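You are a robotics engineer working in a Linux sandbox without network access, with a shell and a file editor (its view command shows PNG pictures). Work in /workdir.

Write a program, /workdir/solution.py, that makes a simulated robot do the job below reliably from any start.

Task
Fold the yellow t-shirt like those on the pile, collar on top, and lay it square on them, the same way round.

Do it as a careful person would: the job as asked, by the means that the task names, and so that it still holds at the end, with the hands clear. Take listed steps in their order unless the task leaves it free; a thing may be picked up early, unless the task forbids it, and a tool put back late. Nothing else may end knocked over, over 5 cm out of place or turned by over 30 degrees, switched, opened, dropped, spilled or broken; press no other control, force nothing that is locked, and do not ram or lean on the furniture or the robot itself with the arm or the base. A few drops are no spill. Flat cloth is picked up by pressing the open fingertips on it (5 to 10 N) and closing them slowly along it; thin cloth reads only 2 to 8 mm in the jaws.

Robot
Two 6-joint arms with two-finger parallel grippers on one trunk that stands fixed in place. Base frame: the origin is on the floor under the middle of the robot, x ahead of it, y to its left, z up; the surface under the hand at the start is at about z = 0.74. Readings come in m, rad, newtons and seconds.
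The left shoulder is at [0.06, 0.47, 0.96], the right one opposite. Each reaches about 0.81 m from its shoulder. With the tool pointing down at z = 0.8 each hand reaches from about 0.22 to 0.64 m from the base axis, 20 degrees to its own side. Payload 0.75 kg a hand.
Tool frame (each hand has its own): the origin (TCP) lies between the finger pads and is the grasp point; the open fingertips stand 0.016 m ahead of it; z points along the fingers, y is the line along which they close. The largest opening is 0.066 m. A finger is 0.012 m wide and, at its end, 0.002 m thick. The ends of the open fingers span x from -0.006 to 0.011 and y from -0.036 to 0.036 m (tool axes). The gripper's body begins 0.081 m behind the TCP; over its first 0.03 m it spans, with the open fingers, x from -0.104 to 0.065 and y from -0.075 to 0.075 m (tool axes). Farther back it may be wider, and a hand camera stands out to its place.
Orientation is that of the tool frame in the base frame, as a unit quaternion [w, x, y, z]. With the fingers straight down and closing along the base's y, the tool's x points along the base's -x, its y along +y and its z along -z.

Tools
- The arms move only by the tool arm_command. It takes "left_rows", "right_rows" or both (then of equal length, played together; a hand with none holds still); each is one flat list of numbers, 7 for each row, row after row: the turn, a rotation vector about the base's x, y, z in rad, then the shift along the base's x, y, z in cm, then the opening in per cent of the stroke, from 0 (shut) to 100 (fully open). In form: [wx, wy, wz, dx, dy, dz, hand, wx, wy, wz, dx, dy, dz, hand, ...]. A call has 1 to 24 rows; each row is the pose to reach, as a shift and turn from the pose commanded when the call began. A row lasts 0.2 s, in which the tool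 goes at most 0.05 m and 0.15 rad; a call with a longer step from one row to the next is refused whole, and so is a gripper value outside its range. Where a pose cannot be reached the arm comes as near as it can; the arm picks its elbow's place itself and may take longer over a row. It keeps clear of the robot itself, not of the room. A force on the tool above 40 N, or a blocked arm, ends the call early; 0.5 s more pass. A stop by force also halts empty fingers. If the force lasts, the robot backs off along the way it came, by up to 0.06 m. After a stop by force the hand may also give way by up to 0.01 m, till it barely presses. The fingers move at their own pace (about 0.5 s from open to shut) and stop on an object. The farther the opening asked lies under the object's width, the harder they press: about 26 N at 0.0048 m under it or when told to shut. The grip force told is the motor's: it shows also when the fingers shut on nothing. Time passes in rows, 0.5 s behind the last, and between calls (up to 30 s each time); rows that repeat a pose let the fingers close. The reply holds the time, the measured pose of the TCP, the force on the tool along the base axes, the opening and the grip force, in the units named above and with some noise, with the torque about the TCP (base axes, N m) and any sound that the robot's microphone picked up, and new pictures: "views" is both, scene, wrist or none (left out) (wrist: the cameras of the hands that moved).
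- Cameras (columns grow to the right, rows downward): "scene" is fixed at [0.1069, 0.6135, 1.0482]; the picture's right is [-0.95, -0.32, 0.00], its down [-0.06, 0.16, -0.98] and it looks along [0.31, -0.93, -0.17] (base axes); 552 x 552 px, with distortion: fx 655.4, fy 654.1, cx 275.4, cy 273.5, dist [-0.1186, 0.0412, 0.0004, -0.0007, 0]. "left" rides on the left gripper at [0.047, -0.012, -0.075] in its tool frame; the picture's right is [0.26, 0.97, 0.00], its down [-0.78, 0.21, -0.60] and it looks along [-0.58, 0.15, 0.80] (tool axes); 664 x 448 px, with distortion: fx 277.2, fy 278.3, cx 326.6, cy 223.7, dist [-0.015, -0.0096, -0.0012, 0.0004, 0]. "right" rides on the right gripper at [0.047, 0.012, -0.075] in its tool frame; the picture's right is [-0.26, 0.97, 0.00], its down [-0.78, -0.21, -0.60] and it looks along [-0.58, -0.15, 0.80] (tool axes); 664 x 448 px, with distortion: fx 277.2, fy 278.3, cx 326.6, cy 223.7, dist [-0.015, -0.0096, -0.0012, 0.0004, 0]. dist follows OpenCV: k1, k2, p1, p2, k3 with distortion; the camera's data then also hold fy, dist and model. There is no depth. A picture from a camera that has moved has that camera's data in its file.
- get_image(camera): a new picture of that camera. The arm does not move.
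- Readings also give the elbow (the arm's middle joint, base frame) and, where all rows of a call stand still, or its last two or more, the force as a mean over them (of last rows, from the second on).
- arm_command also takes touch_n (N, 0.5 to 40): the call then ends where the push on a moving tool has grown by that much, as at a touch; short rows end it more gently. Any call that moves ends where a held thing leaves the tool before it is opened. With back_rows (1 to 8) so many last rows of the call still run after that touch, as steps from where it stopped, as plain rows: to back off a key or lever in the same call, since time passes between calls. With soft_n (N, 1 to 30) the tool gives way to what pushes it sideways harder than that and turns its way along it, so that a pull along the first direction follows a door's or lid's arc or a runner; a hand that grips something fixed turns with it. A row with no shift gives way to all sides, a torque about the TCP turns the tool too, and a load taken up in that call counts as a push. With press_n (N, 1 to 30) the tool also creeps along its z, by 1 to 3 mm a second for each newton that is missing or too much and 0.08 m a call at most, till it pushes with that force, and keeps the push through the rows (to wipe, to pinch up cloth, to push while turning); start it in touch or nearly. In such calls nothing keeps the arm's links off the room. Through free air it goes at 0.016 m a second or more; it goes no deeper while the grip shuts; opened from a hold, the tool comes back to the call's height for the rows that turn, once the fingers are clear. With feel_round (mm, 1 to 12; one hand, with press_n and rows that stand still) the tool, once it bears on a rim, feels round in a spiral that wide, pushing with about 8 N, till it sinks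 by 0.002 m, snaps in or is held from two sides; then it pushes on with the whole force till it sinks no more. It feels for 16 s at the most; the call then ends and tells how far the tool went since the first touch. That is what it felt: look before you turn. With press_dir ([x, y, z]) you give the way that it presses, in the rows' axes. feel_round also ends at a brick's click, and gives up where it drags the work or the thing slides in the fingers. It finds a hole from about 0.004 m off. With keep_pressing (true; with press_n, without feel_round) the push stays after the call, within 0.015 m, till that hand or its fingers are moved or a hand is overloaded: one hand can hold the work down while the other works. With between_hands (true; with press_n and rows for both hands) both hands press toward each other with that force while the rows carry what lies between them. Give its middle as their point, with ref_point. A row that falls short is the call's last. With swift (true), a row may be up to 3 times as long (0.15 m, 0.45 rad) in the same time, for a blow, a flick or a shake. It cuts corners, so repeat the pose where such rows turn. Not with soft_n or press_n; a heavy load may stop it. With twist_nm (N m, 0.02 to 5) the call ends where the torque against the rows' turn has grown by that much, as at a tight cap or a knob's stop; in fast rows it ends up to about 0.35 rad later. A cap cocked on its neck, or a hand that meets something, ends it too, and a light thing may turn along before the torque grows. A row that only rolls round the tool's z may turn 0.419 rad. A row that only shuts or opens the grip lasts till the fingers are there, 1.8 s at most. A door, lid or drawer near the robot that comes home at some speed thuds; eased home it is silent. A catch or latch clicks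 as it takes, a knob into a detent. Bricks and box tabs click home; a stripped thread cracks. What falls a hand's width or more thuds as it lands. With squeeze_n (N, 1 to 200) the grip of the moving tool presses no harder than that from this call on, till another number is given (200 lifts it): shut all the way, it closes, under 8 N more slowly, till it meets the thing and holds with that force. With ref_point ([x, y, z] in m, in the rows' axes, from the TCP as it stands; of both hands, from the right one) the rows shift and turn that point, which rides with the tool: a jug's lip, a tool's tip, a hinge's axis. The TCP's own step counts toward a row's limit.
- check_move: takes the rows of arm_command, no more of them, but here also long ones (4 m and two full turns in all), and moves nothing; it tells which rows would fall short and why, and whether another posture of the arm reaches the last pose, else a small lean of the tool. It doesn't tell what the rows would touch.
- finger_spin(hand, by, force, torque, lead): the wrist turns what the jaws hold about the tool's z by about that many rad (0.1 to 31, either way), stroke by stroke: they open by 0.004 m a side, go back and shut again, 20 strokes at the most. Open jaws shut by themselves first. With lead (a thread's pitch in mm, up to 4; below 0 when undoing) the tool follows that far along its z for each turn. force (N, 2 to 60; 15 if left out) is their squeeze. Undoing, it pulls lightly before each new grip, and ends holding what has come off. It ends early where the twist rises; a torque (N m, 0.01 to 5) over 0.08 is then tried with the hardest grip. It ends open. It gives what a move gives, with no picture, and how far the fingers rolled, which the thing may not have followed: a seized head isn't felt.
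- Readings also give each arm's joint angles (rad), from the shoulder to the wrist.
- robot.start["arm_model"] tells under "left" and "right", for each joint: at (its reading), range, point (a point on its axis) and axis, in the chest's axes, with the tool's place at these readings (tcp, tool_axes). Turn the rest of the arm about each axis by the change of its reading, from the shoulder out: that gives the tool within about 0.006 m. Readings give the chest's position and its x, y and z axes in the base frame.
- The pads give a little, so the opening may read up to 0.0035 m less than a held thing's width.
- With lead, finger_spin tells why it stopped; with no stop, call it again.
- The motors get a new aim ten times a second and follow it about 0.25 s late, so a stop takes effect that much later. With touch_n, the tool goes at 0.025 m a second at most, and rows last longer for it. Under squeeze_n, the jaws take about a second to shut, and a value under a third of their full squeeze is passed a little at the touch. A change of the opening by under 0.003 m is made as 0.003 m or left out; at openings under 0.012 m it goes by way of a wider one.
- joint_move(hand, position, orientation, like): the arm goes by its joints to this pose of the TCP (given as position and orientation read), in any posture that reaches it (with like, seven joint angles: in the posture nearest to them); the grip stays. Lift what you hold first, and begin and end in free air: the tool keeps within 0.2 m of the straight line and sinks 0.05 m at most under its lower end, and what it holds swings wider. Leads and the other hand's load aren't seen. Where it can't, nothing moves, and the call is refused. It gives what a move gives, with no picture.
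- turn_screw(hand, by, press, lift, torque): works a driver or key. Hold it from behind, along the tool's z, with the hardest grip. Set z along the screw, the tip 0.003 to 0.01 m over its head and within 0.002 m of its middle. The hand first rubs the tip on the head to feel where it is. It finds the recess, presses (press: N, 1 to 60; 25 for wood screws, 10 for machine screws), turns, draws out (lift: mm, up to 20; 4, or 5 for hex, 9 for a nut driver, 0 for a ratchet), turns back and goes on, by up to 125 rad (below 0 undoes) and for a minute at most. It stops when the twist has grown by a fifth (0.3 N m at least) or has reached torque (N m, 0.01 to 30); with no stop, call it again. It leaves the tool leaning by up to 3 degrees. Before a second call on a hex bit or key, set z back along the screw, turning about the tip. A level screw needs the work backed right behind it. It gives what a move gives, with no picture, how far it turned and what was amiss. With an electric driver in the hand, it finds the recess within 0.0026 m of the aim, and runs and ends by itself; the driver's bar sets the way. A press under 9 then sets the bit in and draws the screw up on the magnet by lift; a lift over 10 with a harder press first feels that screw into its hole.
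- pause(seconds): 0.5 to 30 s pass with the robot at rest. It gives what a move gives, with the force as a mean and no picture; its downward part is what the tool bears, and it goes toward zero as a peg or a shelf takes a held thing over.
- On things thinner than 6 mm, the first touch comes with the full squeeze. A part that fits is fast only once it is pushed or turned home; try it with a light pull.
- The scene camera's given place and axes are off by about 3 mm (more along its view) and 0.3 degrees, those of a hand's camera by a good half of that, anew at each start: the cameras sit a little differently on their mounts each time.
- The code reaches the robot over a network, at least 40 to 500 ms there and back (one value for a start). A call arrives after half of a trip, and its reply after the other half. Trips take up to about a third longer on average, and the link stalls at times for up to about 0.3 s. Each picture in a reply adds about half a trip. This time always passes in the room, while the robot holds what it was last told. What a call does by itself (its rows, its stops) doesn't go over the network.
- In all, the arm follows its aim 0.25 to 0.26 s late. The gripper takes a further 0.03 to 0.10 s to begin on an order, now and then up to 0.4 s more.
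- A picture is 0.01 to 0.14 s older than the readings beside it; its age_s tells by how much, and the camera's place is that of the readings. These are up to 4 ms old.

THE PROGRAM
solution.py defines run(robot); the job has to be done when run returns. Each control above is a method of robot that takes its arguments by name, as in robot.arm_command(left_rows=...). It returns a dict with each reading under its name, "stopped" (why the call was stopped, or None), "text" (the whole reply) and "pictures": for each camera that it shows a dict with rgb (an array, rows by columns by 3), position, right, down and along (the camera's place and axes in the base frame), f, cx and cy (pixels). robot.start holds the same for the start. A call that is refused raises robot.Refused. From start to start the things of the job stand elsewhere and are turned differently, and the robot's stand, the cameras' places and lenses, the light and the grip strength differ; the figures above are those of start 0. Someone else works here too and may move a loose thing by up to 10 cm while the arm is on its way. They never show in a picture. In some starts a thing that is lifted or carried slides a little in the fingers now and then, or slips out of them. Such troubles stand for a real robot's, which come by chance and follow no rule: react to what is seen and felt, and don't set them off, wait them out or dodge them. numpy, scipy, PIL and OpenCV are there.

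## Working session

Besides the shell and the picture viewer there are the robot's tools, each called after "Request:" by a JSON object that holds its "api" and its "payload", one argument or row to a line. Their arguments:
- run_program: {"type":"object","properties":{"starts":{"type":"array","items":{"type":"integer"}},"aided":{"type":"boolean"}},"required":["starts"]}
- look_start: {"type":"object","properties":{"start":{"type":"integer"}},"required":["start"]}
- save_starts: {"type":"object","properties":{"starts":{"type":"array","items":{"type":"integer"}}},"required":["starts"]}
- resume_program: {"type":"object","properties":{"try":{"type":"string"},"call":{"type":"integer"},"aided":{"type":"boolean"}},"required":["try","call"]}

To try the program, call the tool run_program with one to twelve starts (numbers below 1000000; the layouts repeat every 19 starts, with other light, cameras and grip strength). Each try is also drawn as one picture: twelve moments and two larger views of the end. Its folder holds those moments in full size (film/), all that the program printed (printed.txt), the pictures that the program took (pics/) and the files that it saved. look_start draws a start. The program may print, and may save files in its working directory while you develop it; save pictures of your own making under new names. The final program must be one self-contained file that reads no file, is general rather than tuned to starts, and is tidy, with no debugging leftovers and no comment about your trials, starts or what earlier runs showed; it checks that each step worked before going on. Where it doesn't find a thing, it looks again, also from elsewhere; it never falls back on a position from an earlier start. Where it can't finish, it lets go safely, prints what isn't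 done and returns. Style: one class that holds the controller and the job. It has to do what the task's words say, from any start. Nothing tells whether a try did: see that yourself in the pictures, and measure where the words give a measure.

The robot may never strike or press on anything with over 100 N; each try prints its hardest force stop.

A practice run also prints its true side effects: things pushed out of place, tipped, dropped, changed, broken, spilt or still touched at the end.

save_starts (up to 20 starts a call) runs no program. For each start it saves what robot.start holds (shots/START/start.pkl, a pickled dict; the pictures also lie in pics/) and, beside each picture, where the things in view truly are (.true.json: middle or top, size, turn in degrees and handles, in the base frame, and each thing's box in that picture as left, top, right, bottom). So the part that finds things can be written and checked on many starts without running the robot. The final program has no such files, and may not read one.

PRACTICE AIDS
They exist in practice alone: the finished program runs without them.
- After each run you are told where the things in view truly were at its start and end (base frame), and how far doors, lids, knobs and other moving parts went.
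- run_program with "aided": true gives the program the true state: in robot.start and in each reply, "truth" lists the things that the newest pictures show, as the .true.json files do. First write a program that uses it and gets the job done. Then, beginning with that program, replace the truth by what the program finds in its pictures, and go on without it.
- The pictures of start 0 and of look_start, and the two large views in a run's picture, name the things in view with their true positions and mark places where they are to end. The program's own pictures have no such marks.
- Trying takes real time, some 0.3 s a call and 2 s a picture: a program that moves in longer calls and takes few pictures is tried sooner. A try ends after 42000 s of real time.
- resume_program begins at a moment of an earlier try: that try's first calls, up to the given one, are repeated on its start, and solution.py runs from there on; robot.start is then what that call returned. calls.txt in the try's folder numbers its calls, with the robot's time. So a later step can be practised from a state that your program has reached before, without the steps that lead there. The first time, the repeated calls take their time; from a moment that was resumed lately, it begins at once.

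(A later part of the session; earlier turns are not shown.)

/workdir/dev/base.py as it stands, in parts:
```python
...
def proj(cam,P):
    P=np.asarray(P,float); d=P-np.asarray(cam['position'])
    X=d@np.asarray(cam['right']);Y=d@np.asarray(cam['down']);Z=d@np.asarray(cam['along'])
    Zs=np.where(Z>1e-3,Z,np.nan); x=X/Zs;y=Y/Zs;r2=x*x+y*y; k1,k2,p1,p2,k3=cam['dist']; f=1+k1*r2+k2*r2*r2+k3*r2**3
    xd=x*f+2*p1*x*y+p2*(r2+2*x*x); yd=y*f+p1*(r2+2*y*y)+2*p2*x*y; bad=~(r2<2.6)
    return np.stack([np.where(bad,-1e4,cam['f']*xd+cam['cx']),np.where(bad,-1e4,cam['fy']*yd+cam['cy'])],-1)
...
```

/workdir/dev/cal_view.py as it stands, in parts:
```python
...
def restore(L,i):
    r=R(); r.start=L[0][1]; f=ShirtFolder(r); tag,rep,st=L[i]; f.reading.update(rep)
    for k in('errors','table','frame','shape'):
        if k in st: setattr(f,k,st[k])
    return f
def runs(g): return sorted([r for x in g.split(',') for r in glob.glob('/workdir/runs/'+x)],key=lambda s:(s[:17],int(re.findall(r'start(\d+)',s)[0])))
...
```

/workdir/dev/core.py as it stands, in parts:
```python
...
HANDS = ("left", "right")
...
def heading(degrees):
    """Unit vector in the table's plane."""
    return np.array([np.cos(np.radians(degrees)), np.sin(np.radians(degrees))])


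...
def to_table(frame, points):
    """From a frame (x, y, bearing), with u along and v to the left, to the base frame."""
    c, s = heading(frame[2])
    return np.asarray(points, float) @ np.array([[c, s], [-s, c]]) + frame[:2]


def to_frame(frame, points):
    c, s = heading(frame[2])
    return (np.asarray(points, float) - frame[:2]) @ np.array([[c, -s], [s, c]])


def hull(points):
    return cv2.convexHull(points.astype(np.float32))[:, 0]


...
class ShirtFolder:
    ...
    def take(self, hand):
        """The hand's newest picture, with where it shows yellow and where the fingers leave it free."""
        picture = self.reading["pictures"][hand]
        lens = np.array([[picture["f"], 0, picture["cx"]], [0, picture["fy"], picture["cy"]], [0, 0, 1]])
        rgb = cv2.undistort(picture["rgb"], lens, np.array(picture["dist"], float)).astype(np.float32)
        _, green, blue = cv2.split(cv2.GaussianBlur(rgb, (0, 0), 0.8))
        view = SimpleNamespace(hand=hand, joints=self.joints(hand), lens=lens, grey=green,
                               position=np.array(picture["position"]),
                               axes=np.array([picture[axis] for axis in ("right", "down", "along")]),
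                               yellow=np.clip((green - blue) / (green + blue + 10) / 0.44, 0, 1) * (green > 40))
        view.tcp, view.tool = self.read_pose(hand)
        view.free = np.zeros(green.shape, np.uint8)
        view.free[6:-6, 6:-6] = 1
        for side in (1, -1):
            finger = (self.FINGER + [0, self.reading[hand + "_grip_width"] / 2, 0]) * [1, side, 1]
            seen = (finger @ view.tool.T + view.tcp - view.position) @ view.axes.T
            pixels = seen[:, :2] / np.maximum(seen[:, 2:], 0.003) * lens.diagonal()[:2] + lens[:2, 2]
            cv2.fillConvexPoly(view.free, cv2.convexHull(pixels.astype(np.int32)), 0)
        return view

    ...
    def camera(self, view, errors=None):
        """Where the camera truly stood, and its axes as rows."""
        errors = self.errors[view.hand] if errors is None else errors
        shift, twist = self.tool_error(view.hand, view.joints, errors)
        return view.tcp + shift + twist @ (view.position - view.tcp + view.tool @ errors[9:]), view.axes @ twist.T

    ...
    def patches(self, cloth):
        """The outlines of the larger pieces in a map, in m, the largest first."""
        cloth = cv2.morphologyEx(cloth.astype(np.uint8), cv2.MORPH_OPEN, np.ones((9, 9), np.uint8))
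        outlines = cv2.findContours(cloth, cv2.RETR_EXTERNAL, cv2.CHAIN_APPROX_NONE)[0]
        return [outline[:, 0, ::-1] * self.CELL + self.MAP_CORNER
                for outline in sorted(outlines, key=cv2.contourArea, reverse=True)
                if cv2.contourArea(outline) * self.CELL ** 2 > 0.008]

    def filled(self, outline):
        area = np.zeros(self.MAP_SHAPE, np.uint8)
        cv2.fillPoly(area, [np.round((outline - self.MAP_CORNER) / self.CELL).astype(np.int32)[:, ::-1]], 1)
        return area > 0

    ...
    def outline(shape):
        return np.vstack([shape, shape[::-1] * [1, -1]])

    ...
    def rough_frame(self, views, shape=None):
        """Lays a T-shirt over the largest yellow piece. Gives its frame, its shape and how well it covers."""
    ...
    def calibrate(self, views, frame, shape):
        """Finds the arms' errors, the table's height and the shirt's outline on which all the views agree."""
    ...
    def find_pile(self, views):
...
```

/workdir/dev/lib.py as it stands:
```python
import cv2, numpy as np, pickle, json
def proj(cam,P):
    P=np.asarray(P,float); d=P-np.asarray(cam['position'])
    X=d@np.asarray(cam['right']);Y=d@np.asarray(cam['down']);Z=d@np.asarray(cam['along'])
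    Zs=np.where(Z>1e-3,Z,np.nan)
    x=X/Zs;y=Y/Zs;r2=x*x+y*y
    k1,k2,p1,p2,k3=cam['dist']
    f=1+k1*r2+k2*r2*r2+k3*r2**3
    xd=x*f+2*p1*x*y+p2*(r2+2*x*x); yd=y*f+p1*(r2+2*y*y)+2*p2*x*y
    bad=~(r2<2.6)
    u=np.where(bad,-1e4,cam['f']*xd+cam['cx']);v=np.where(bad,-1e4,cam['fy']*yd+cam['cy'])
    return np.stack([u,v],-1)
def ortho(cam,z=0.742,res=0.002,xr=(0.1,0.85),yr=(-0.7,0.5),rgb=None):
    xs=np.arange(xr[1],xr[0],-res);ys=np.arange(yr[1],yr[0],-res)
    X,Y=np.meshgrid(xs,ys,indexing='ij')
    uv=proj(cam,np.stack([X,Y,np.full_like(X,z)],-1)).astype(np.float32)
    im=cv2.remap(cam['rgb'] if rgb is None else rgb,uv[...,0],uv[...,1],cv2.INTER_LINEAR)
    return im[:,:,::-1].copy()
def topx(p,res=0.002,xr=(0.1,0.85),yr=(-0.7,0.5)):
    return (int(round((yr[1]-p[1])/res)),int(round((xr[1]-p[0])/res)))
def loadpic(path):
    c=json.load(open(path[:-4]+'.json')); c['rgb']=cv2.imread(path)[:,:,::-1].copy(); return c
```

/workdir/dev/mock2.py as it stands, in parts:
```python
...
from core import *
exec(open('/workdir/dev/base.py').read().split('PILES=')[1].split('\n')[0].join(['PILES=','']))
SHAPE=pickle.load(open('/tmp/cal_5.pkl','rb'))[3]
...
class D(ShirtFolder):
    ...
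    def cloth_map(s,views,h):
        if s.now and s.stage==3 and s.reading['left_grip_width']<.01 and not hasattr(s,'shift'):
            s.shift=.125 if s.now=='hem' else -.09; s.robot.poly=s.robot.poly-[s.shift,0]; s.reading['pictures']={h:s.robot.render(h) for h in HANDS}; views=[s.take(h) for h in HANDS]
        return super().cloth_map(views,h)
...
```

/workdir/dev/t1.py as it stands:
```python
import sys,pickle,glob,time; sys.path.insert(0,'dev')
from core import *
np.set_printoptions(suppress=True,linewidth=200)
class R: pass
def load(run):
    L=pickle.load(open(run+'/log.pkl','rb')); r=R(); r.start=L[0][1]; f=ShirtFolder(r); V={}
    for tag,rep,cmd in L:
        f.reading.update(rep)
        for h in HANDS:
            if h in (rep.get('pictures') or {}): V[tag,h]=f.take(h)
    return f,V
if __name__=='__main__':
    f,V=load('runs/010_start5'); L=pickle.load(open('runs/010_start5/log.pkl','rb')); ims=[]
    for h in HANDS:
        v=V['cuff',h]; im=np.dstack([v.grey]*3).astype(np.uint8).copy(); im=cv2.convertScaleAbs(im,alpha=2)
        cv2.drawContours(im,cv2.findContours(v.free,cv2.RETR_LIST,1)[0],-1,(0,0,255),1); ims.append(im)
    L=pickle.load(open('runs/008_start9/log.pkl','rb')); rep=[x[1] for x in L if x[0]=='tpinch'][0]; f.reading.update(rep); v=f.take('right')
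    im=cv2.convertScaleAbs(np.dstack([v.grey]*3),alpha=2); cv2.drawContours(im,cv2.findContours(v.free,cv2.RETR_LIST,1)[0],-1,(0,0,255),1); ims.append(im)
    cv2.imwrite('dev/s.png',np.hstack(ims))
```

View /workdir/dev/s.png

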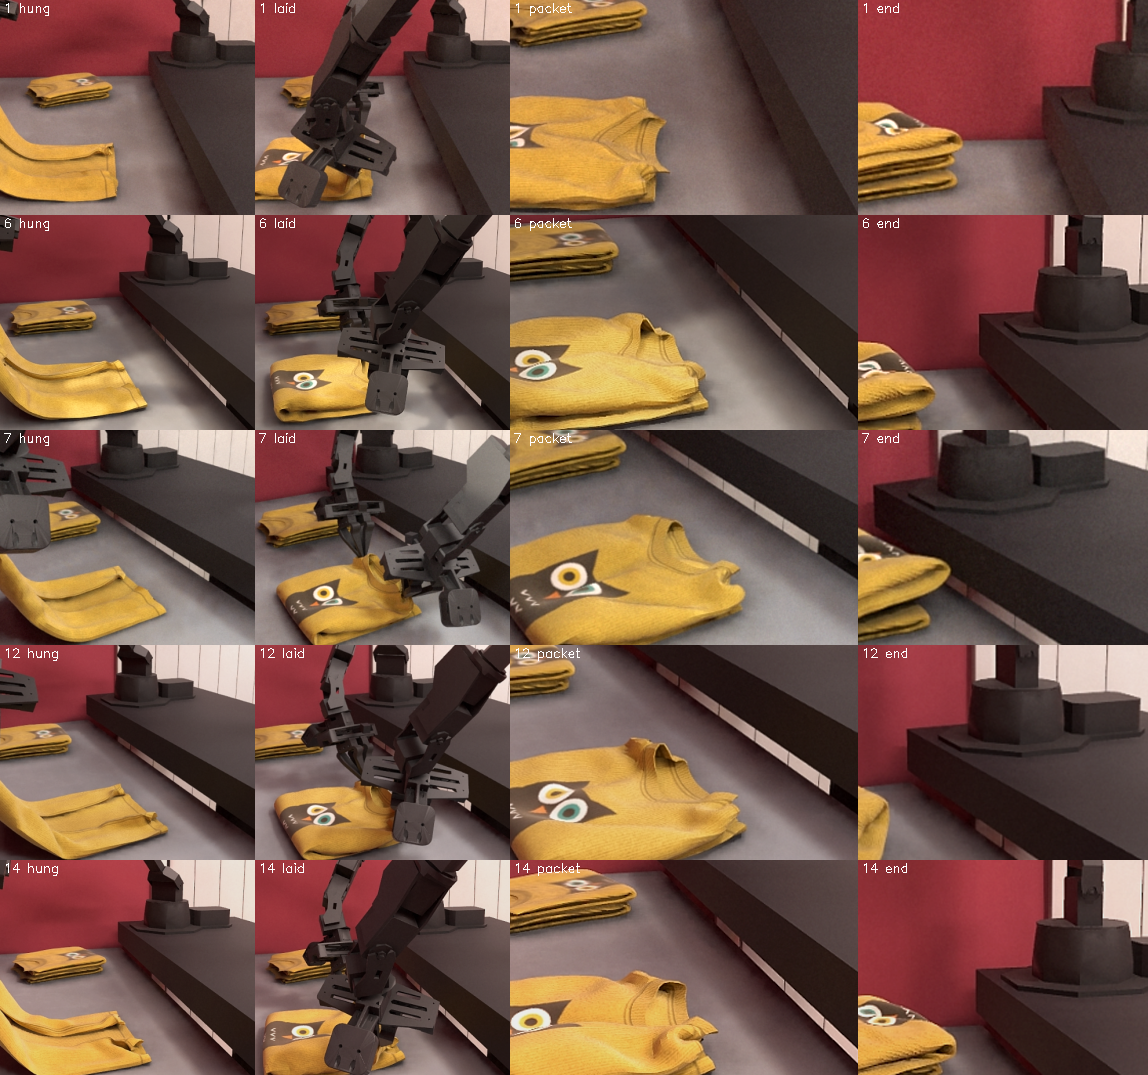

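```bash
cd /workdir; export OMP_NUM_THREADS=1; cat > dev/t6.py <<'E'
import sys,pickle; sys.path.insert(0,'/workdir/dev')
from cal_view import *
L=pickle.load(open(f'/workdir/runs/{sys.argv[1]}/log.pkl','rb'))
idx=[i for i,x in enumerate(L) if x[0] in('start','call') and x[1].get('pictures')][:4]
rows=[]
for i in idx:
    f=restore(L,i); row=[]
    for h in HANDS:
        v=f.take(h); rgb=f.reading['pictures'][h]['rgb']
        row+= [cv2.resize(rgb[::-1,::-1,::-1].copy(),(300,202)), cv2.resize(cv2.cvtColor((v.yellow*255).astype(np.uint8)[::-1,::-1].copy(),cv2.COLOR_GRAY2BGR),(300,202))]
    rows.append(np.hstack(row))
cv2.imwrite('/workdir/dev/s.png',np.vstack(rows))
E
python3 dev/t6.py 016_start15; cat dev/t4.py; ls shots
```

```text
from t1 import *
def job(run):
    f,V=load(run); k=int(run.split('start')[1])
    fr,sh,cov=f.rough_frame([V['shirt',h] for h in HANDS]); ok=f.calibrate([V[t,h] for t in('start','shirt','low') for h in HANDS]+[V['piler','right'],V['packetl','left']],fr,sh)
    pickle.dump((f.errors,f.table,f.frame,f.shape),open(f'/tmp/cal_{k}.pkl','wb'))
    L=pickle.load(open(run+'/log.pkl','rb'))
    out=[]
    for t,h in (('packetl','left'),('piler','right')):
        v=V[t,h]; rgb=[x[1]['pictures'][h]['rgb'] for x in L if x[0]==t][-1]
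        im=np.dstack([f.from_above(v,rgb[...,c],0.042) for c in (2,1,0)]).astype(np.uint8)[80:480,130:530]
        out.append(cv2.resize(im[::-1,::-1],(240,240),interpolation=cv2.INTER_AREA))
    return np.vstack(out)
from multiprocessing import Pool
cv2.setNumThreads(1); cv2.imwrite('dev/s.png',np.hstack(Pool(2).map(job,sorted(glob.glob('runs/010_*')))))
0
1
10
11
12
13
14
15
16
17
18
2
3
4
5
6
7
8
9
```

View /workdir/dev/s.png

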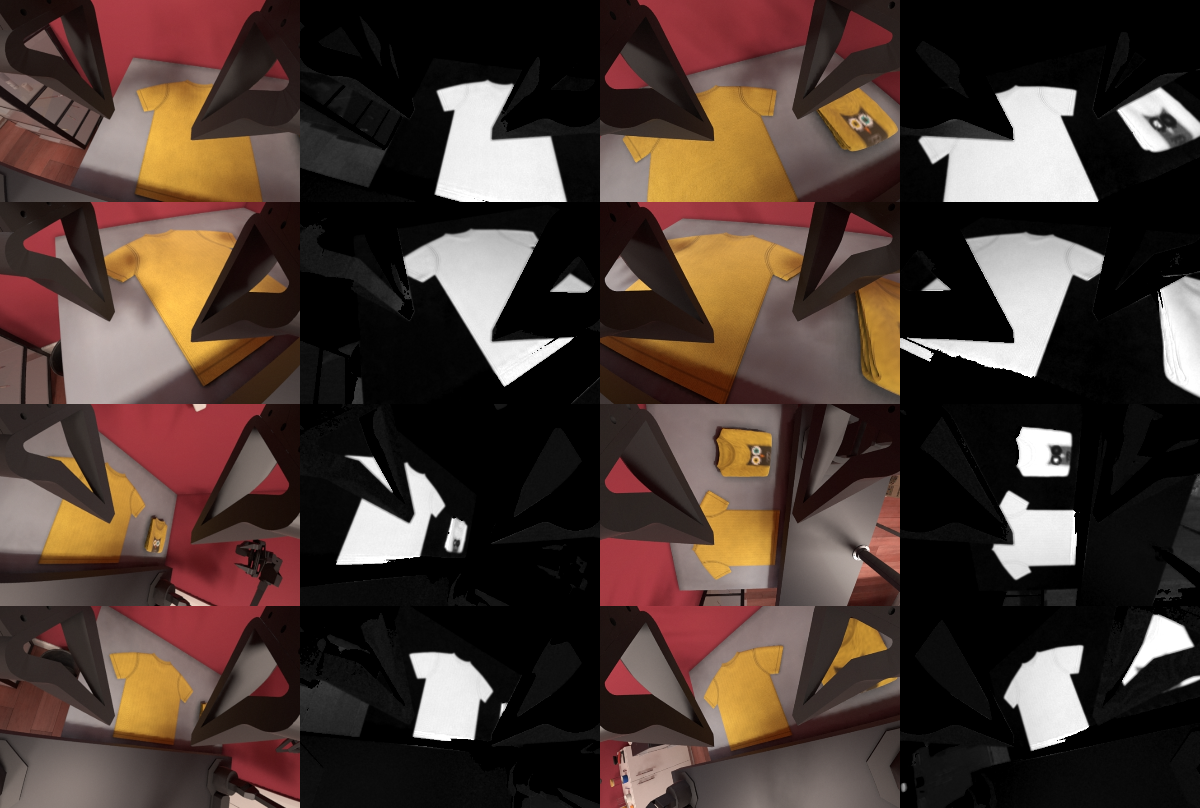

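```bash
cd /workdir; export OMP_NUM_THREADS=1; python3 - <<'E'
import sys,pickle; sys.path.insert(0,'/workdir/dev')
from cal_view import *
L=pickle.load(open('/workdir/runs/016_start15/log.pkl','rb'))
idx=[i for i,x in enumerate(L) if x[0] in('start','call') and x[1].get('pictures')][:4]
for i,h,pts in ((idx[1],'right',[(.3,.08),(.23,-.1),(.205,-.1),(.2,-.02),(.185,-.1),(.21,-.23),(.3,-.25)]),(idx[3],'right',[(.3,.0),(.23,-.1),(.205,-.1),(.205,-.17),(.185,-.1),(.21,-.23),(.3,-.25),(.12,-.1)]),(idx[3],'left',[(.3,.0),(.23,-.1),(.205,-.1),(.205,-.17),(.185,-.1),(.21,-.23),(.3,-.25),(.12,-.1)])):
    f=restore(L,i); f.errors=L[-1][2]['errors']; c=dict(f.reading['pictures'][h]); pos,ax=f.camera(f.take(h)); c.update(position=pos,right=ax[0],down=ax[1],along=ax[2])
    im=cv2.GaussianBlur(c['rgb'],(0,0),.8)
    for p in pts:
        u,v=proj(c,np.array([[*p,.742]]))[0].round().astype(int)
        if 0<=u<664 and 0<=v<448: print(h,p,im[v,u],end='; ')
    print()
E
```

```text
right (0.3, 0.08) [30 16 11]; right (0.23, -0.1) [150 102  40]; right (0.205, -0.1) [63 23  5]; right (0.2, -0.02) [81 38 13]; right (0.185, -0.1) [31 14 14]; right (0.21, -0.23) [56 27 27]; right (0.3, -0.25) [102  86  86]; 
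right (0.3, 0.0) [207 155  63]; right (0.23, -0.1) [103  55  18]; right (0.205, -0.1) [77 34 13]; right (0.205, -0.17) [77 32 11]; right (0.185, -0.1) [34 15 15]; right (0.21, -0.23) [53 25 25]; right (0.3, -0.25) [55 44 42]; right (0.12, -0.1) [82 73 71]; 
left (0.3, 0.0) [200 147  58]; left (0.23, -0.1) [87 40 11]; left (0.205, -0.1) [33 12 10]; left (0.205, -0.17) [33 12 11]; left (0.185, -0.1) [48 26 18]; left (0.21, -0.23) [43 18 18]; left (0.3, -0.25) [94 78 77]; left (0.12, -0.1) [63 53 52]; 
```

Request:
{"api": "save_starts", "payload": {
  "starts": [1000,1001,1002,1003,1004,1005,1006,1007,1008,1009,1010,1011,1012,1013,1014,1015,1016,1017,1018,1019]
}}

```text
shots/1000: start.pkl, pics/000_scene.true.json, pics/000_right.true.json, pics/000_left.true.json
shots/1001: start.pkl, pics/000_scene.true.json, pics/000_right.true.json, pics/000_left.true.json
shots/1002: start.pkl, pics/000_scene.true.json, pics/000_right.true.json, pics/000_left.true.json
shots/1003: start.pkl, pics/000_scene.true.json, pics/000_right.true.json, pics/000_left.true.json
shots/1004: start.pkl, pics/000_scene.true.json, pics/000_right.true.json, pics/000_left.true.json
shots/1005: start.pkl, pics/000_scene.true.json, pics/000_right.true.json, pics/000_left.true.json
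shots/1006: start.pkl, pics/000_scene.true.json, pics/000_right.true.json, pics/000_left.true.json
shots/1007: start.pkl, pics/000_scene.true.json, pics/000_right.true.json, pics/000_left.true.json
shots/1008: start.pkl, pics/000_scene.true.json, pics/000_right.true.json, pics/000_left.true.json
shots/1009: start.pkl, pics/000_scene.true.json, pics/000_right.true.json, pics/000_left.true.json
shots/1010: start.pkl, pics/000_scene.true.json, pics/000_right.true.json, pics/000_left.true.json
shots/1011: start.pkl, pics/000_scene.true.json, pics/000_right.true.json, pics/000_left.true.json
shots/1012: start.pkl, pics/000_scene.true.json, pics/000_right.true.json, pics/000_left.true.json
shots/1013: start.pkl, pics/000_scene.true.json, pics/000_right.true.json, pics/000_left.true.json
shots/1014: start.pkl, pics/000_scene.true.json, pics/000_right.true.json, pics/000_left.true.json
shots/1015: start.pkl, pics/000_scene.true.json, pics/000_right.true.json, pics/000_left.true.json
shots/1016: start.pkl, pics/000_scene.true.json, pics/000_right.true.json, pics/000_left.true.json
shots/1017: start.pkl, pics/000_scene.true.json, pics/000_right.true.json, pics/000_left.true.json
shots/1018: start.pkl, pics/000_scene.true.json, pics/000_right.true.json, pics/000_left.true.json
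shots/1019: start.pkl, pics/000_scene.true.json, pics/000_right.true.json, pics/000_left.true.json
```

Request:
{"api": "save_starts", "payload": {
  "starts": [1020,1021,1022,1023,1024,1025,1026,1027,1028,1029,1030,1031,1032,1033,1034,1035,1036,1037,1038,1039]
}}

```text
shots/1020: start.pkl, pics/000_scene.true.json, pics/000_right.true.json, pics/000_left.true.json
shots/1021: start.pkl, pics/000_scene.true.json, pics/000_right.true.json, pics/000_left.true.json
shots/1022: start.pkl, pics/000_scene.true.json, pics/000_right.true.json, pics/000_left.true.json
shots/1023: start.pkl, pics/000_scene.true.json, pics/000_right.true.json, pics/000_left.true.json
shots/1024: start.pkl, pics/000_scene.true.json, pics/000_right.true.json, pics/000_left.true.json
shots/1025: start.pkl, pics/000_scene.true.json, pics/000_right.true.json, pics/000_left.true.json
shots/1026: start.pkl, pics/000_scene.true.json, pics/000_right.true.json, pics/000_left.true.json
shots/1027: start.pkl, pics/000_scene.true.json, pics/000_right.true.json, pics/000_left.true.json
shots/1028: start.pkl, pics/000_scene.true.json, pics/000_right.true.json, pics/000_left.true.json
shots/1029: start.pkl, pics/000_scene.true.json, pics/000_right.true.json, pics/000_left.true.json
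shots/1030: start.pkl, pics/000_scene.true.json, pics/000_right.true.json, pics/000_left.true.json
shots/1031: start.pkl, pics/000_scene.true.json, pics/000_right.true.json, pics/000_left.true.json
shots/1032: start.pkl, pics/000_scene.true.json, pics/000_right.true.json, pics/000_left.true.json
shots/1033: start.pkl, pics/000_scene.true.json, pics/000_right.true.json, pics/000_left.true.json
shots/1034: start.pkl, pics/000_scene.true.json, pics/000_right.true.json, pics/000_left.true.json
shots/1035: start.pkl, pics/000_scene.true.json, pics/000_right.true.json, pics/000_left.true.json
shots/1036: start.pkl, pics/000_scene.true.json, pics/000_right.true.json, pics/000_left.true.json
shots/1037: start.pkl, pics/000_scene.true.json, pics/000_right.true.json, pics/000_left.true.json
shots/1038: start.pkl, pics/000_scene.true.json, pics/000_right.true.json, pics/000_left.true.json
shots/1039: start.pkl, pics/000_scene.true.json, pics/000_right.true.json, pics/000_left.true.json
```

```bash
cd /workdir; export OMP_NUM_THREADS=1; python3 - <<'E'
import pickle,cv2,numpy as np,json
ims=[];ms=[]
for k in range(1000,1040):
    s=pickle.load(open(f'shots/{k}/start.pkl','rb')); rgb=s['pictures']['right']['rgb']
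    _,g,b=cv2.split(cv2.GaussianBlur(rgb.astype(np.float32),(0,0),.8))
    y=np.clip((g-b)/(g+b+10)/.44,0,1)*(g>18)
    a=cv2.resize(rgb[::-1,::-1,::-1].copy(),(150,101),interpolation=cv2.INTER_AREA); m=cv2.cvtColor(cv2.resize((y[::-1,::-1]*255).astype(np.uint8),(150,101),interpolation=cv2.INTER_AREA),cv2.COLOR_GRAY2BGR)
    cv2.putText(a,str(k),(2,10),0,.35,(255,255,255)); ims.append(np.vstack([a,m]))
cv2.imwrite('dev/s.png',np.vstack([np.hstack(ims[i:i+8]) for i in range(0,40,8)]))
for k in (1000,1001,1019,1020,1038,1039):
    t=json.load(open(f'shots/{k}/pics/000_right.true.json')); print(k,k%19,str(t)[:700])
E
```

```text
1000 12 {'time_s': 0.0, 'things': [{'name': 'yellow t-shirt', 'centre': [0.428, -0.022, 0.742], 'corners': [[0.543, 0.23, 0.743], [0.197, 0.144, 0.742], [0.197, -0.189, 0.742], [0.543, -0.274, 0.743]], 'top_z': 0.748, 'own_corners': [[0.197, -0.189, 0.742], [0.197, 0.144, 0.742], [0.543, 0.23, 0.743], [0.543, -0.274, 0.743]], 'lies_open': 1.0, 'neck': [0.631, -0.022, 0.742], 'box': [296, -30, 685, 247]}, {'name': 'folded yellow t-shirt', 'centre': [0.408, -0.432, 0.771], 'size': [0.189, 0.229, 0.021], 'yaw': -93.0, 'tilt': 0, 'foot_top_z': [0.761, 0.782], 'box': [10, 33, 228, 231]}, {'name': 'folded yellow t-shirt', 'centre': [0.418, -0.443, 0.75], 'size': [0.189, 0.229, 0.021], 'yaw': -95.0, 'tilt'
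1001 13 {'time_s': 0.0, 'things': [{'name': 'yellow t-shirt', 'centre': [0.428, -0.022, 0.742], 'corners': [[0.543, 0.23, 0.743], [0.197, 0.144, 0.742], [0.197, -0.189, 0.742], [0.543, -0.274, 0.743]], 'top_z': 0.748, 'own_corners': [[0.197, -0.189, 0.742], [0.197, 0.144, 0.742], [0.543, 0.23, 0.743], [0.543, -0.274, 0.743]], 'lies_open': 1.0, 'neck': [0.631, -0.022, 0.742], 'box': [318, -30, 685, 259]}, {'name': 'folded yellow t-shirt', 'centre': [0.34, -0.441, 0.771], 'size': [0.189, 0.229, 0.021], 'yaw': -66.0, 'tilt': 0, 'foot_top_z': [0.761, 0.782], 'box': [-14, -25, 239, 233]}, {'name': 'folded yellow t-shirt', 'centre': [0.352, -0.445, 0.75], 'size': [0.189, 0.229, 0.021], 'yaw': -68.0, 'tilt
1019 12 {'time_s': 0.0, 'things': [{'name': 'yellow t-shirt', 'centre': [0.428, -0.022, 0.742], 'corners': [[0.543, 0.23, 0.743], [0.197, 0.144, 0.742], [0.197, -0.189, 0.742], [0.543, -0.274, 0.743]], 'top_z': 0.748, 'own_corners': [[0.197, -0.189, 0.742], [0.197, 0.144, 0.742], [0.543, 0.23, 0.743], [0.543, -0.274, 0.743]], 'lies_open': 1.0, 'neck': [0.631, -0.022, 0.742], 'box': [287, -30, 685, 249]}, {'name': 'folded yellow t-shirt', 'centre': [0.408, -0.432, 0.771], 'size': [0.189, 0.229, 0.021], 'yaw': -93.0, 'tilt': 0, 'foot_top_z': [0.761, 0.782], 'box': [-7, 30, 218, 234]}, {'name': 'folded yellow t-shirt', 'centre': [0.418, -0.443, 0.75], 'size': [0.189, 0.229, 0.021], 'yaw': -95.0, 'tilt'
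1020 13 {'time_s': 0.0, 'things': [{'name': 'yellow t-shirt', 'centre': [0.428, -0.022, 0.742], 'corners': [[0.543, 0.23, 0.743], [0.197, 0.144, 0.742], [0.197, -0.189, 0.742], [0.543, -0.274, 0.743]], 'top_z': 0.748, 'own_corners': [[0.197, -0.189, 0.742], [0.197, 0.144, 0.742], [0.543, 0.23, 0.743], [0.543, -0.274, 0.743]], 'lies_open': 1.0, 'neck': [0.631, -0.022, 0.742], 'box': [252, -30, 614, 252]}, {'name': 'folded yellow t-shirt', 'centre': [0.34, -0.441, 0.771], 'size': [0.189, 0.229, 0.021], 'yaw': -66.0, 'tilt': 0, 'foot_top_z': [0.761, 0.782], 'box': [24, 46, 214, 229]}, {'name': 'folded yellow t-shirt', 'centre': [0.352, -0.445, 0.75], 'size': [0.189, 0.229, 0.021], 'yaw': -68.0, 'tilt':
1038 12 {'time_s': 0.0, 'things': [{'name': 'yellow t-shirt', 'centre': [0.428, -0.022, 0.742], 'corners': [[0.543, 0.23, 0.743], [0.197, 0.144, 0.742], [0.197, -0.189, 0.742], [0.543, -0.274, 0.743]], 'top_z': 0.748, 'own_corners': [[0.197, -0.189, 0.742], [0.197, 0.144, 0.742], [0.543, 0.23, 0.743], [0.543, -0.274, 0.743]], 'lies_open': 1.0, 'neck': [0.631, -0.022, 0.742], 'box': [278, -30, 670, 250]}, {'name': 'folded yellow t-shirt', 'centre': [0.408, -0.432, 0.771], 'size': [0.189, 0.229, 0.021], 'yaw': -93.0, 'tilt': 0, 'foot_top_z': [0.761, 0.782], 'box': [50, 89, 220, 235]}, {'name': 'folded yellow t-shirt', 'centre': [0.418, -0.443, 0.75], 'size': [0.189, 0.229, 0.021], 'yaw': -95.0, 'tilt'
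1039 13 {'time_s': 0.0, 'things': [{'name': 'yellow t-shirt', 'centre': [0.428, -0.022, 0.742], 'corners': [[0.543, 0.23, 0.743], [0.197, 0.144, 0.742], [0.197, -0.189, 0.742], [0.543, -0.274, 0.743]], 'top_z': 0.748, 'own_corners': [[0.197, -0.189, 0.742], [0.197, 0.144, 0.742], [0.543, 0.23, 0.743], [0.543, -0.274, 0.743]], 'lies_open': 1.0, 'neck': [0.631, -0.022, 0.742], 'box': [253, -30, 617, 256]}, {'name': 'folded yellow t-shirt', 'centre': [0.34, -0.441, 0.771], 'size': [0.189, 0.229, 0.021], 'yaw': -66.0, 'tilt': 0, 'foot_top_z': [0.761, 0.782], 'box': [19, 45, 213, 232]}, {'name': 'folded yellow t-shirt', 'centre': [0.352, -0.445, 0.75], 'size': [0.189, 0.229, 0.021], 'yaw': -68.0, 'tilt':
```

View /workdir/dev/s.png

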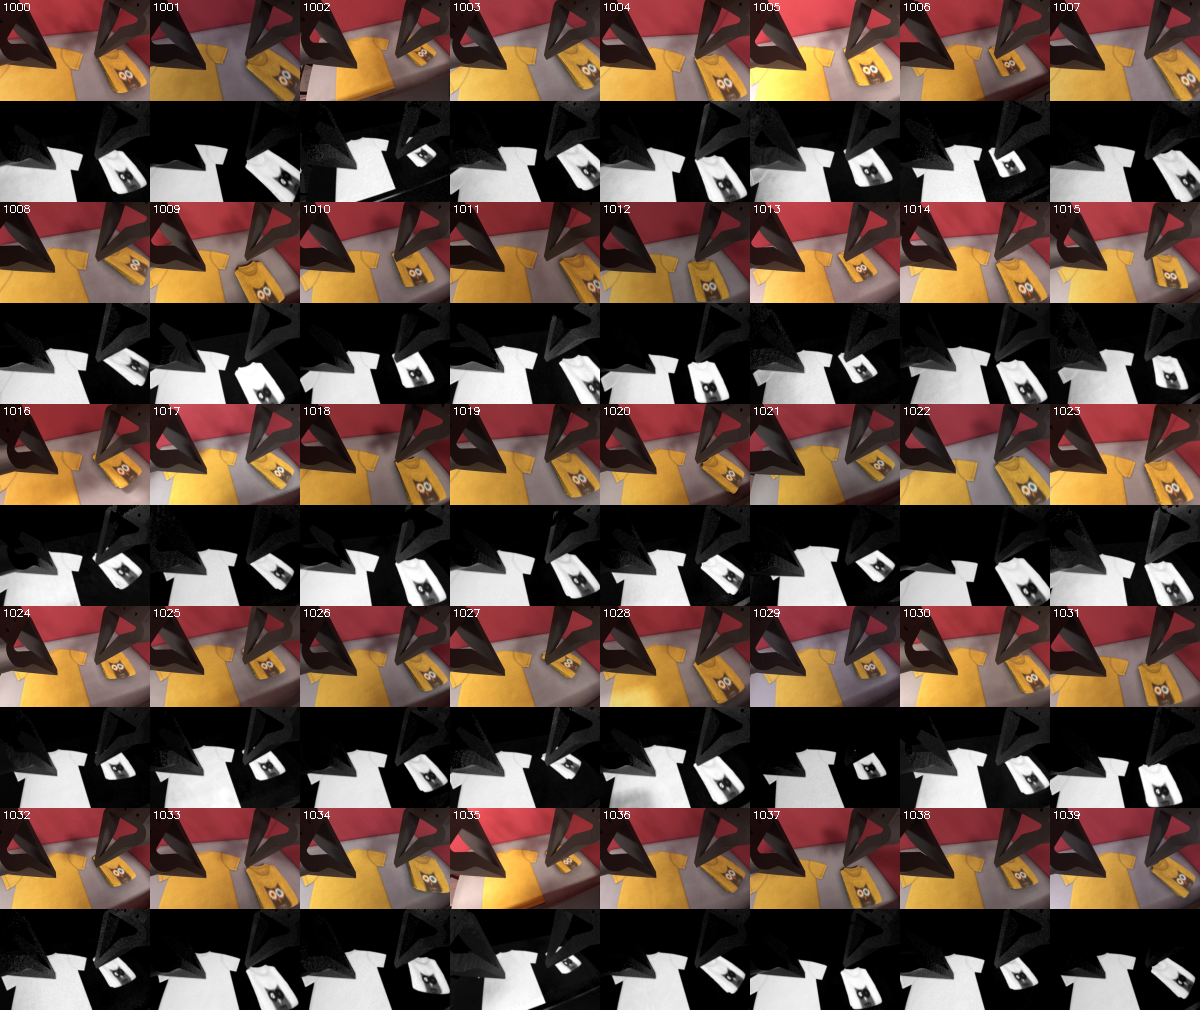

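```bash
cd /workdir; export OMP_NUM_THREADS=1; sed -i 's|yellow=np.clip((green - blue) / (green + blue + 10) / 0.44, 0, 1) \* (green > 40))|yellow=np.clip((green - blue) / np.minimum(green + blue + 10, 280) / 0.44, 0, 1) * (green > 18))|' dev/core.py; cat > dev/t7.py <<'E'
import sys,pickle; sys.path.insert(0,'/workdir/dev')
from cal_view import *
def job(r):
    L=pickle.load(open(r+'/log.pkl','rb'))
    idx=[i for i,x in enumerate(L) if x[0] in('start','call') and x[1].get('pictures')][:4]
    V=[restore(L,i).take(h) for i in idx for h in HANDS]; f=restore(L,0)
    fr,sh,cov=f.rough_frame(V[6:]); share=f.calibrate(V,fr,sh); f.cloth=f.filled(to_table(f.frame,f.outline(f.shape))); p=f.find_pile(V[4:6])
    return f"{r[-11:]} cov {cov:.2f} share {share:.3f} table {f.table:.4f} frame {f.frame.round(3)} L {f.shape[5,0]:.3f} W {f.shape[0,1]:.3f} pile {p.frame.round(3)} {p.length:.3f} {p.width:.3f} {p.height:.3f} {p.likeness:.2f} {p.whole}"
from multiprocessing import Pool
cv2.setNumThreads(1); print('\n'.join(Pool(2).map(job,runs(sys.argv[1]))))
E
python3 dev/t7.py '016_*'; grep PILES dev/base.py | cut -c1-700
```

```text
/016_start0 cov 0.97 share 1.000 table 0.7411 frame [ 0.196 -0.023 -0.08 ] L 0.446 W 0.165 pile [ 0.364 -0.437  1.353] 0.220 0.180 0.035 0.94 True
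/016_start1 cov 0.86 share 1.000 table 0.7425 frame [ 0.193 -0.023 -0.098] L 0.449 W 0.166 pile [ 0.427 -0.446 25.317] 0.220 0.182 0.035 0.92 True
/016_start4 cov 0.87 share 1.000 table 0.7407 frame [ 0.198 -0.019 -0.228] L 0.448 W 0.166 pile [ 0.355 -0.458  2.776] 0.219 0.180 0.035 0.92 True
/016_start5 cov 0.87 share 1.000 table 0.7408 frame [ 0.199 -0.022 -0.027] L 0.445 W 0.165 pile [  0.362  -0.392 -11.311] 0.221 0.181 0.032 0.95 True
/016_start6 cov 0.83 share 1.000 table 0.7411 frame [ 0.194 -0.022 -0.02 ] L 0.449 W 0.166 pile [ 0.409 -0.397  3.081] 0.217 0.181 0.038 0.93 True
/016_start7 cov 0.94 share 1.000 table 0.7410 frame [ 0.193 -0.024 -0.17 ] L 0.449 W 0.166 pile [ 0.335 -0.364 -0.579] 0.222 0.183 0.035 0.95 True
/016_start9 cov 0.96 share 1.000 table 0.7417 frame [ 0.198 -0.022  0.083] L 0.446 W 0.165 pile [ 0.423 -0.43  12.349] 0.219 0.181 0.035 0.96 True
016_start12 cov 0.87 share 1.000 table 0.7411 frame [ 0.195 -0.022 -0.239] L 0.448 W 0.166 pile [ 0.403 -0.434 -2.216] 0.219 0.180 0.035 0.92 True
016_start13 cov 0.93 share 1.000 table 0.7415 frame [ 0.196 -0.023  0.015] L 0.447 W 0.165 pile [ 0.341 -0.446 24.44 ] 0.224 0.185 0.032 0.93 True
016_start14 cov 0.76 share 1.000 table 0.7401 frame [ 0.199 -0.023  0.107] L 0.447 W 0.165 pile [ 0.386 -0.427 17.751] 0.222 0.184 0.032 0.91 True
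016_start15 cov 0.90 share 1.000 table 0.7408 frame [ 0.199 -0.025  0.046] L 0.447 W 0.166 pile [ 0.379 -0.442 -1.512] 0.222 0.181 0.035 0.95 True
016_start16 cov 0.94 share 1.000 table 0.7418 frame [ 0.197 -0.023 -0.497] L 0.445 W 0.166 pile [ 0.398 -0.409 -2.737] 0.217 0.179 0.035 0.94 True
PILES={0: (0.365, -0.436, 1.0), 1: (0.428, -0.442, 25.0), 2: (0.326, -0.366, 5.0), 3: (0.39, -0.423, -9.0), 4: (0.354, -0.459, 3.0), 5: (0.359, -0.391, -11.0), 6: (0.411, -0.396, 3.0), 7: (0.338, -0.36, 0.0), 8: (0.345, -0.434, -23.0), 9: (0.42, -0.429, 12.0), 10: (0.378, -0.439, 23.0), 11: (0.36, -0.429, -6.0), 12: (0.408, -0.432, -3.0), 13: (0.34, -0.441, 24.0), 14: (0.382, -0.425, 17.0), 15: (0.374, -0.437, -2.0), 16: (0.402, -0.404, -3.0), 17: (0.417, -0.408, -6.0), 18: (0.396, -0.398, -1.0)}
```

```bash
cd /workdir; export OMP_NUM_THREADS=1; cat > dev/t8.py <<'E'
import sys,pickle; sys.path.insert(0,'/workdir/dev')
from cal_view import *
exec(open('/workdir/dev/base.py').read().split('PILES=')[1].split('\n')[0].join(['PILES=','']))
def reach(points,angles): return (points@heading(angles)).max(0)
def job(r):
    L=pickle.load(open(r+'/log.pkl','rb')); k=int(r.split('start')[1])
    i=[i for i,x in enumerate(L) if x[0]=='spun'][0]; f=restore(L,i); pile=SimpleNamespace(**L[i][2]['pile']); V=[f.take(h) for h in HANDS]
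    def piece(f,V,h,at): 
        c=[hull(o) for o in f.patches(f.cloth_map(V,h)[0])]; return min(c,key=lambda o:np.linalg.norm(o.mean(0)-at))
    pk=piece(f,V,.011,to_table(f.frame,(.1,0))); pk=to_frame(f.frame,pk); pk-=(pk.max(0)+pk.min(0))/2
    h=pile.height+.01
    before=to_frame(pile.frame,piece(f,V[1:],h,pile.frame[:2]))
    j=[i for i,x in enumerate(L) if x[0]=='end'][0]; g=restore(L,j); W=g.take('right'); now=to_frame(pile.frame,piece(g,[W],h,pile.frame[:2]))
    A=np.arange(0,360,7.5); hb,hn=reach(before,A),reach(now,A); best=(9,)
    D=np.mgrid[-.05:.0501:.002,-.05:.0501:.002].reshape(2,-1).T
    for th in range(-20,21):
        cost=((np.maximum(hb,reach(pk,A-th)+D@heading(A))-hn)**2).mean(1)+.01*((D**2).sum(1)+(th*.002)**2); m=cost.argmin()
        if cost[m]<best[0]: best=(cost[m],*D[m],th)
    rgb=g.reading['pictures']['right']; c=dict(rgb); pos,ax=g.camera(W); c.update(position=pos,right=ax[0],down=ax[1],along=ax[2])
    U,Vv=np.meshgrid(np.linspace(.16,-.16,320),np.linspace(.15,-.15,300),indexing='ij'); XY=to_table(pile.frame,np.stack([U,Vv],-1))
    uv=proj(c,np.dstack([XY,np.full_like(U,g.table+h)])).astype(np.float32); im=cv2.remap(c['rgb'],uv[...,0],uv[...,1],cv2.INTER_CUBIC)[...,::-1].copy()
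    im=np.clip(im*min(2.2,235/np.percentile(im[...,2],97)),0,255).astype(np.uint8)
    px=lambda p:np.c_[150-p[:,1]*1000,160-p[:,0]*1000].round().astype(np.int32)
    cv2.polylines(im,[px(before)],True,(255,80,0),1); cv2.polylines(im,[px(to_table(np.array(best[1:]),pk))],True,(0,0,255),1)
    cv2.putText(im,f"{k} u{best[1]*1000:.0f} v{best[2]*1000:.0f} t{best[3]} rms{best[0]**.5*1000:.1f}",(3,12),0,.42,(255,255,255))
    return im
from multiprocessing import Pool
cv2.setNumThreads(1); I=Pool(2).map(job,runs(sys.argv[1])); cv2.imwrite('dev/s.png',np.vstack([np.hstack(I[i:i+4]) for i in range(0,len(I),4)]))
E
python3 dev/t8.py '016_*'
```

```text
(no output)
```

View /workdir/dev/s.png

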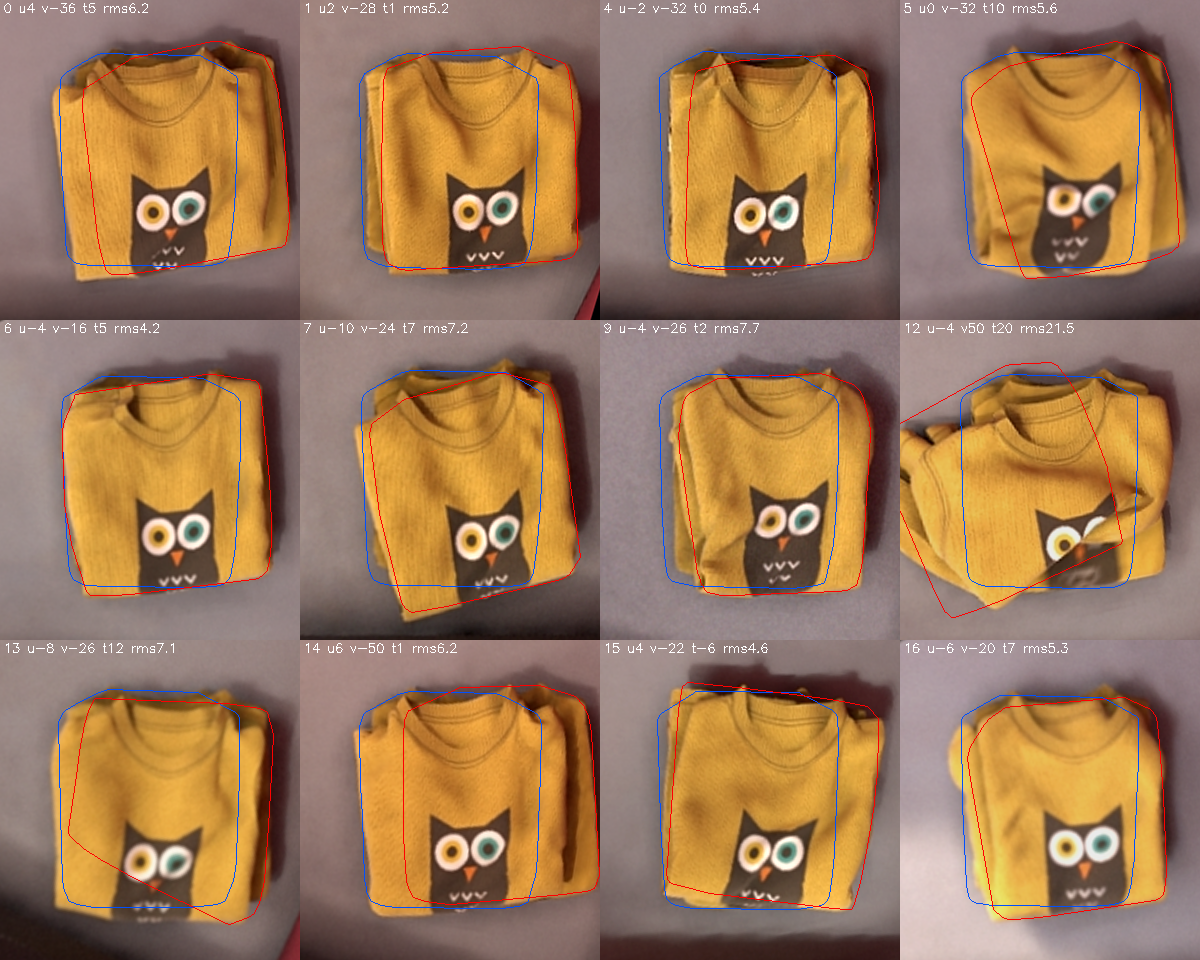

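```bash
cd /workdir; export OMP_NUM_THREADS=1; python3 - <<'E'
import pickle,cv2,numpy as np
rows=[]
for s in (14,0,4,6):
    L=pickle.load(open(f'/workdir/runs/016_start{s}/log.pkl','rb')); row=[]
    for tag in('pinch4','lay1','lay2','lay3'):
        e=[x for x in L if x[0]==tag][0][1]['pictures']
        row.append(cv2.resize(e['right']['rgb'][::-1,::-1,::-1][60:,60:].copy(),(330,212),interpolation=cv2.INTER_AREA))
    rows.append(np.hstack(row))
cv2.imwrite('/workdir/dev/s1.png',np.vstack(rows))
E
python3 - <<'E'
import sys,pickle; sys.path.insert(0,'/workdir/dev')
from cal_view import *
rows=[]
for s in (14,4,6,1):
    L=pickle.load(open(f'/workdir/runs/016_start{s}/log.pkl','rb')); row=[]
    for tag in('spun','pinch4','lay1','lay2','lay3','end'):
        x=[x for x in L if x[0]==tag][0]; c=x[1]['pictures']['scene']; p=x[2]['pile']['frame']
        at=to_table(p,(0,.2 if tag in('spun','pinch4','lay1') else .03)); u,v=proj(c,np.array([[*at,.79]]))[0].astype(int); r=85
        im=cv2.copyMakeBorder(c['rgb'],r,r,r,r,cv2.BORDER_CONSTANT)[v+15:v+2*r-15,u:u+2*r,::-1]; row.append(cv2.resize(im,(220,181),interpolation=cv2.INTER_CUBIC))
    rows.append(np.hstack(row))
cv2.imwrite('/workdir/dev/s2.png',np.vstack(rows))
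E
```

```text
(no output)
```

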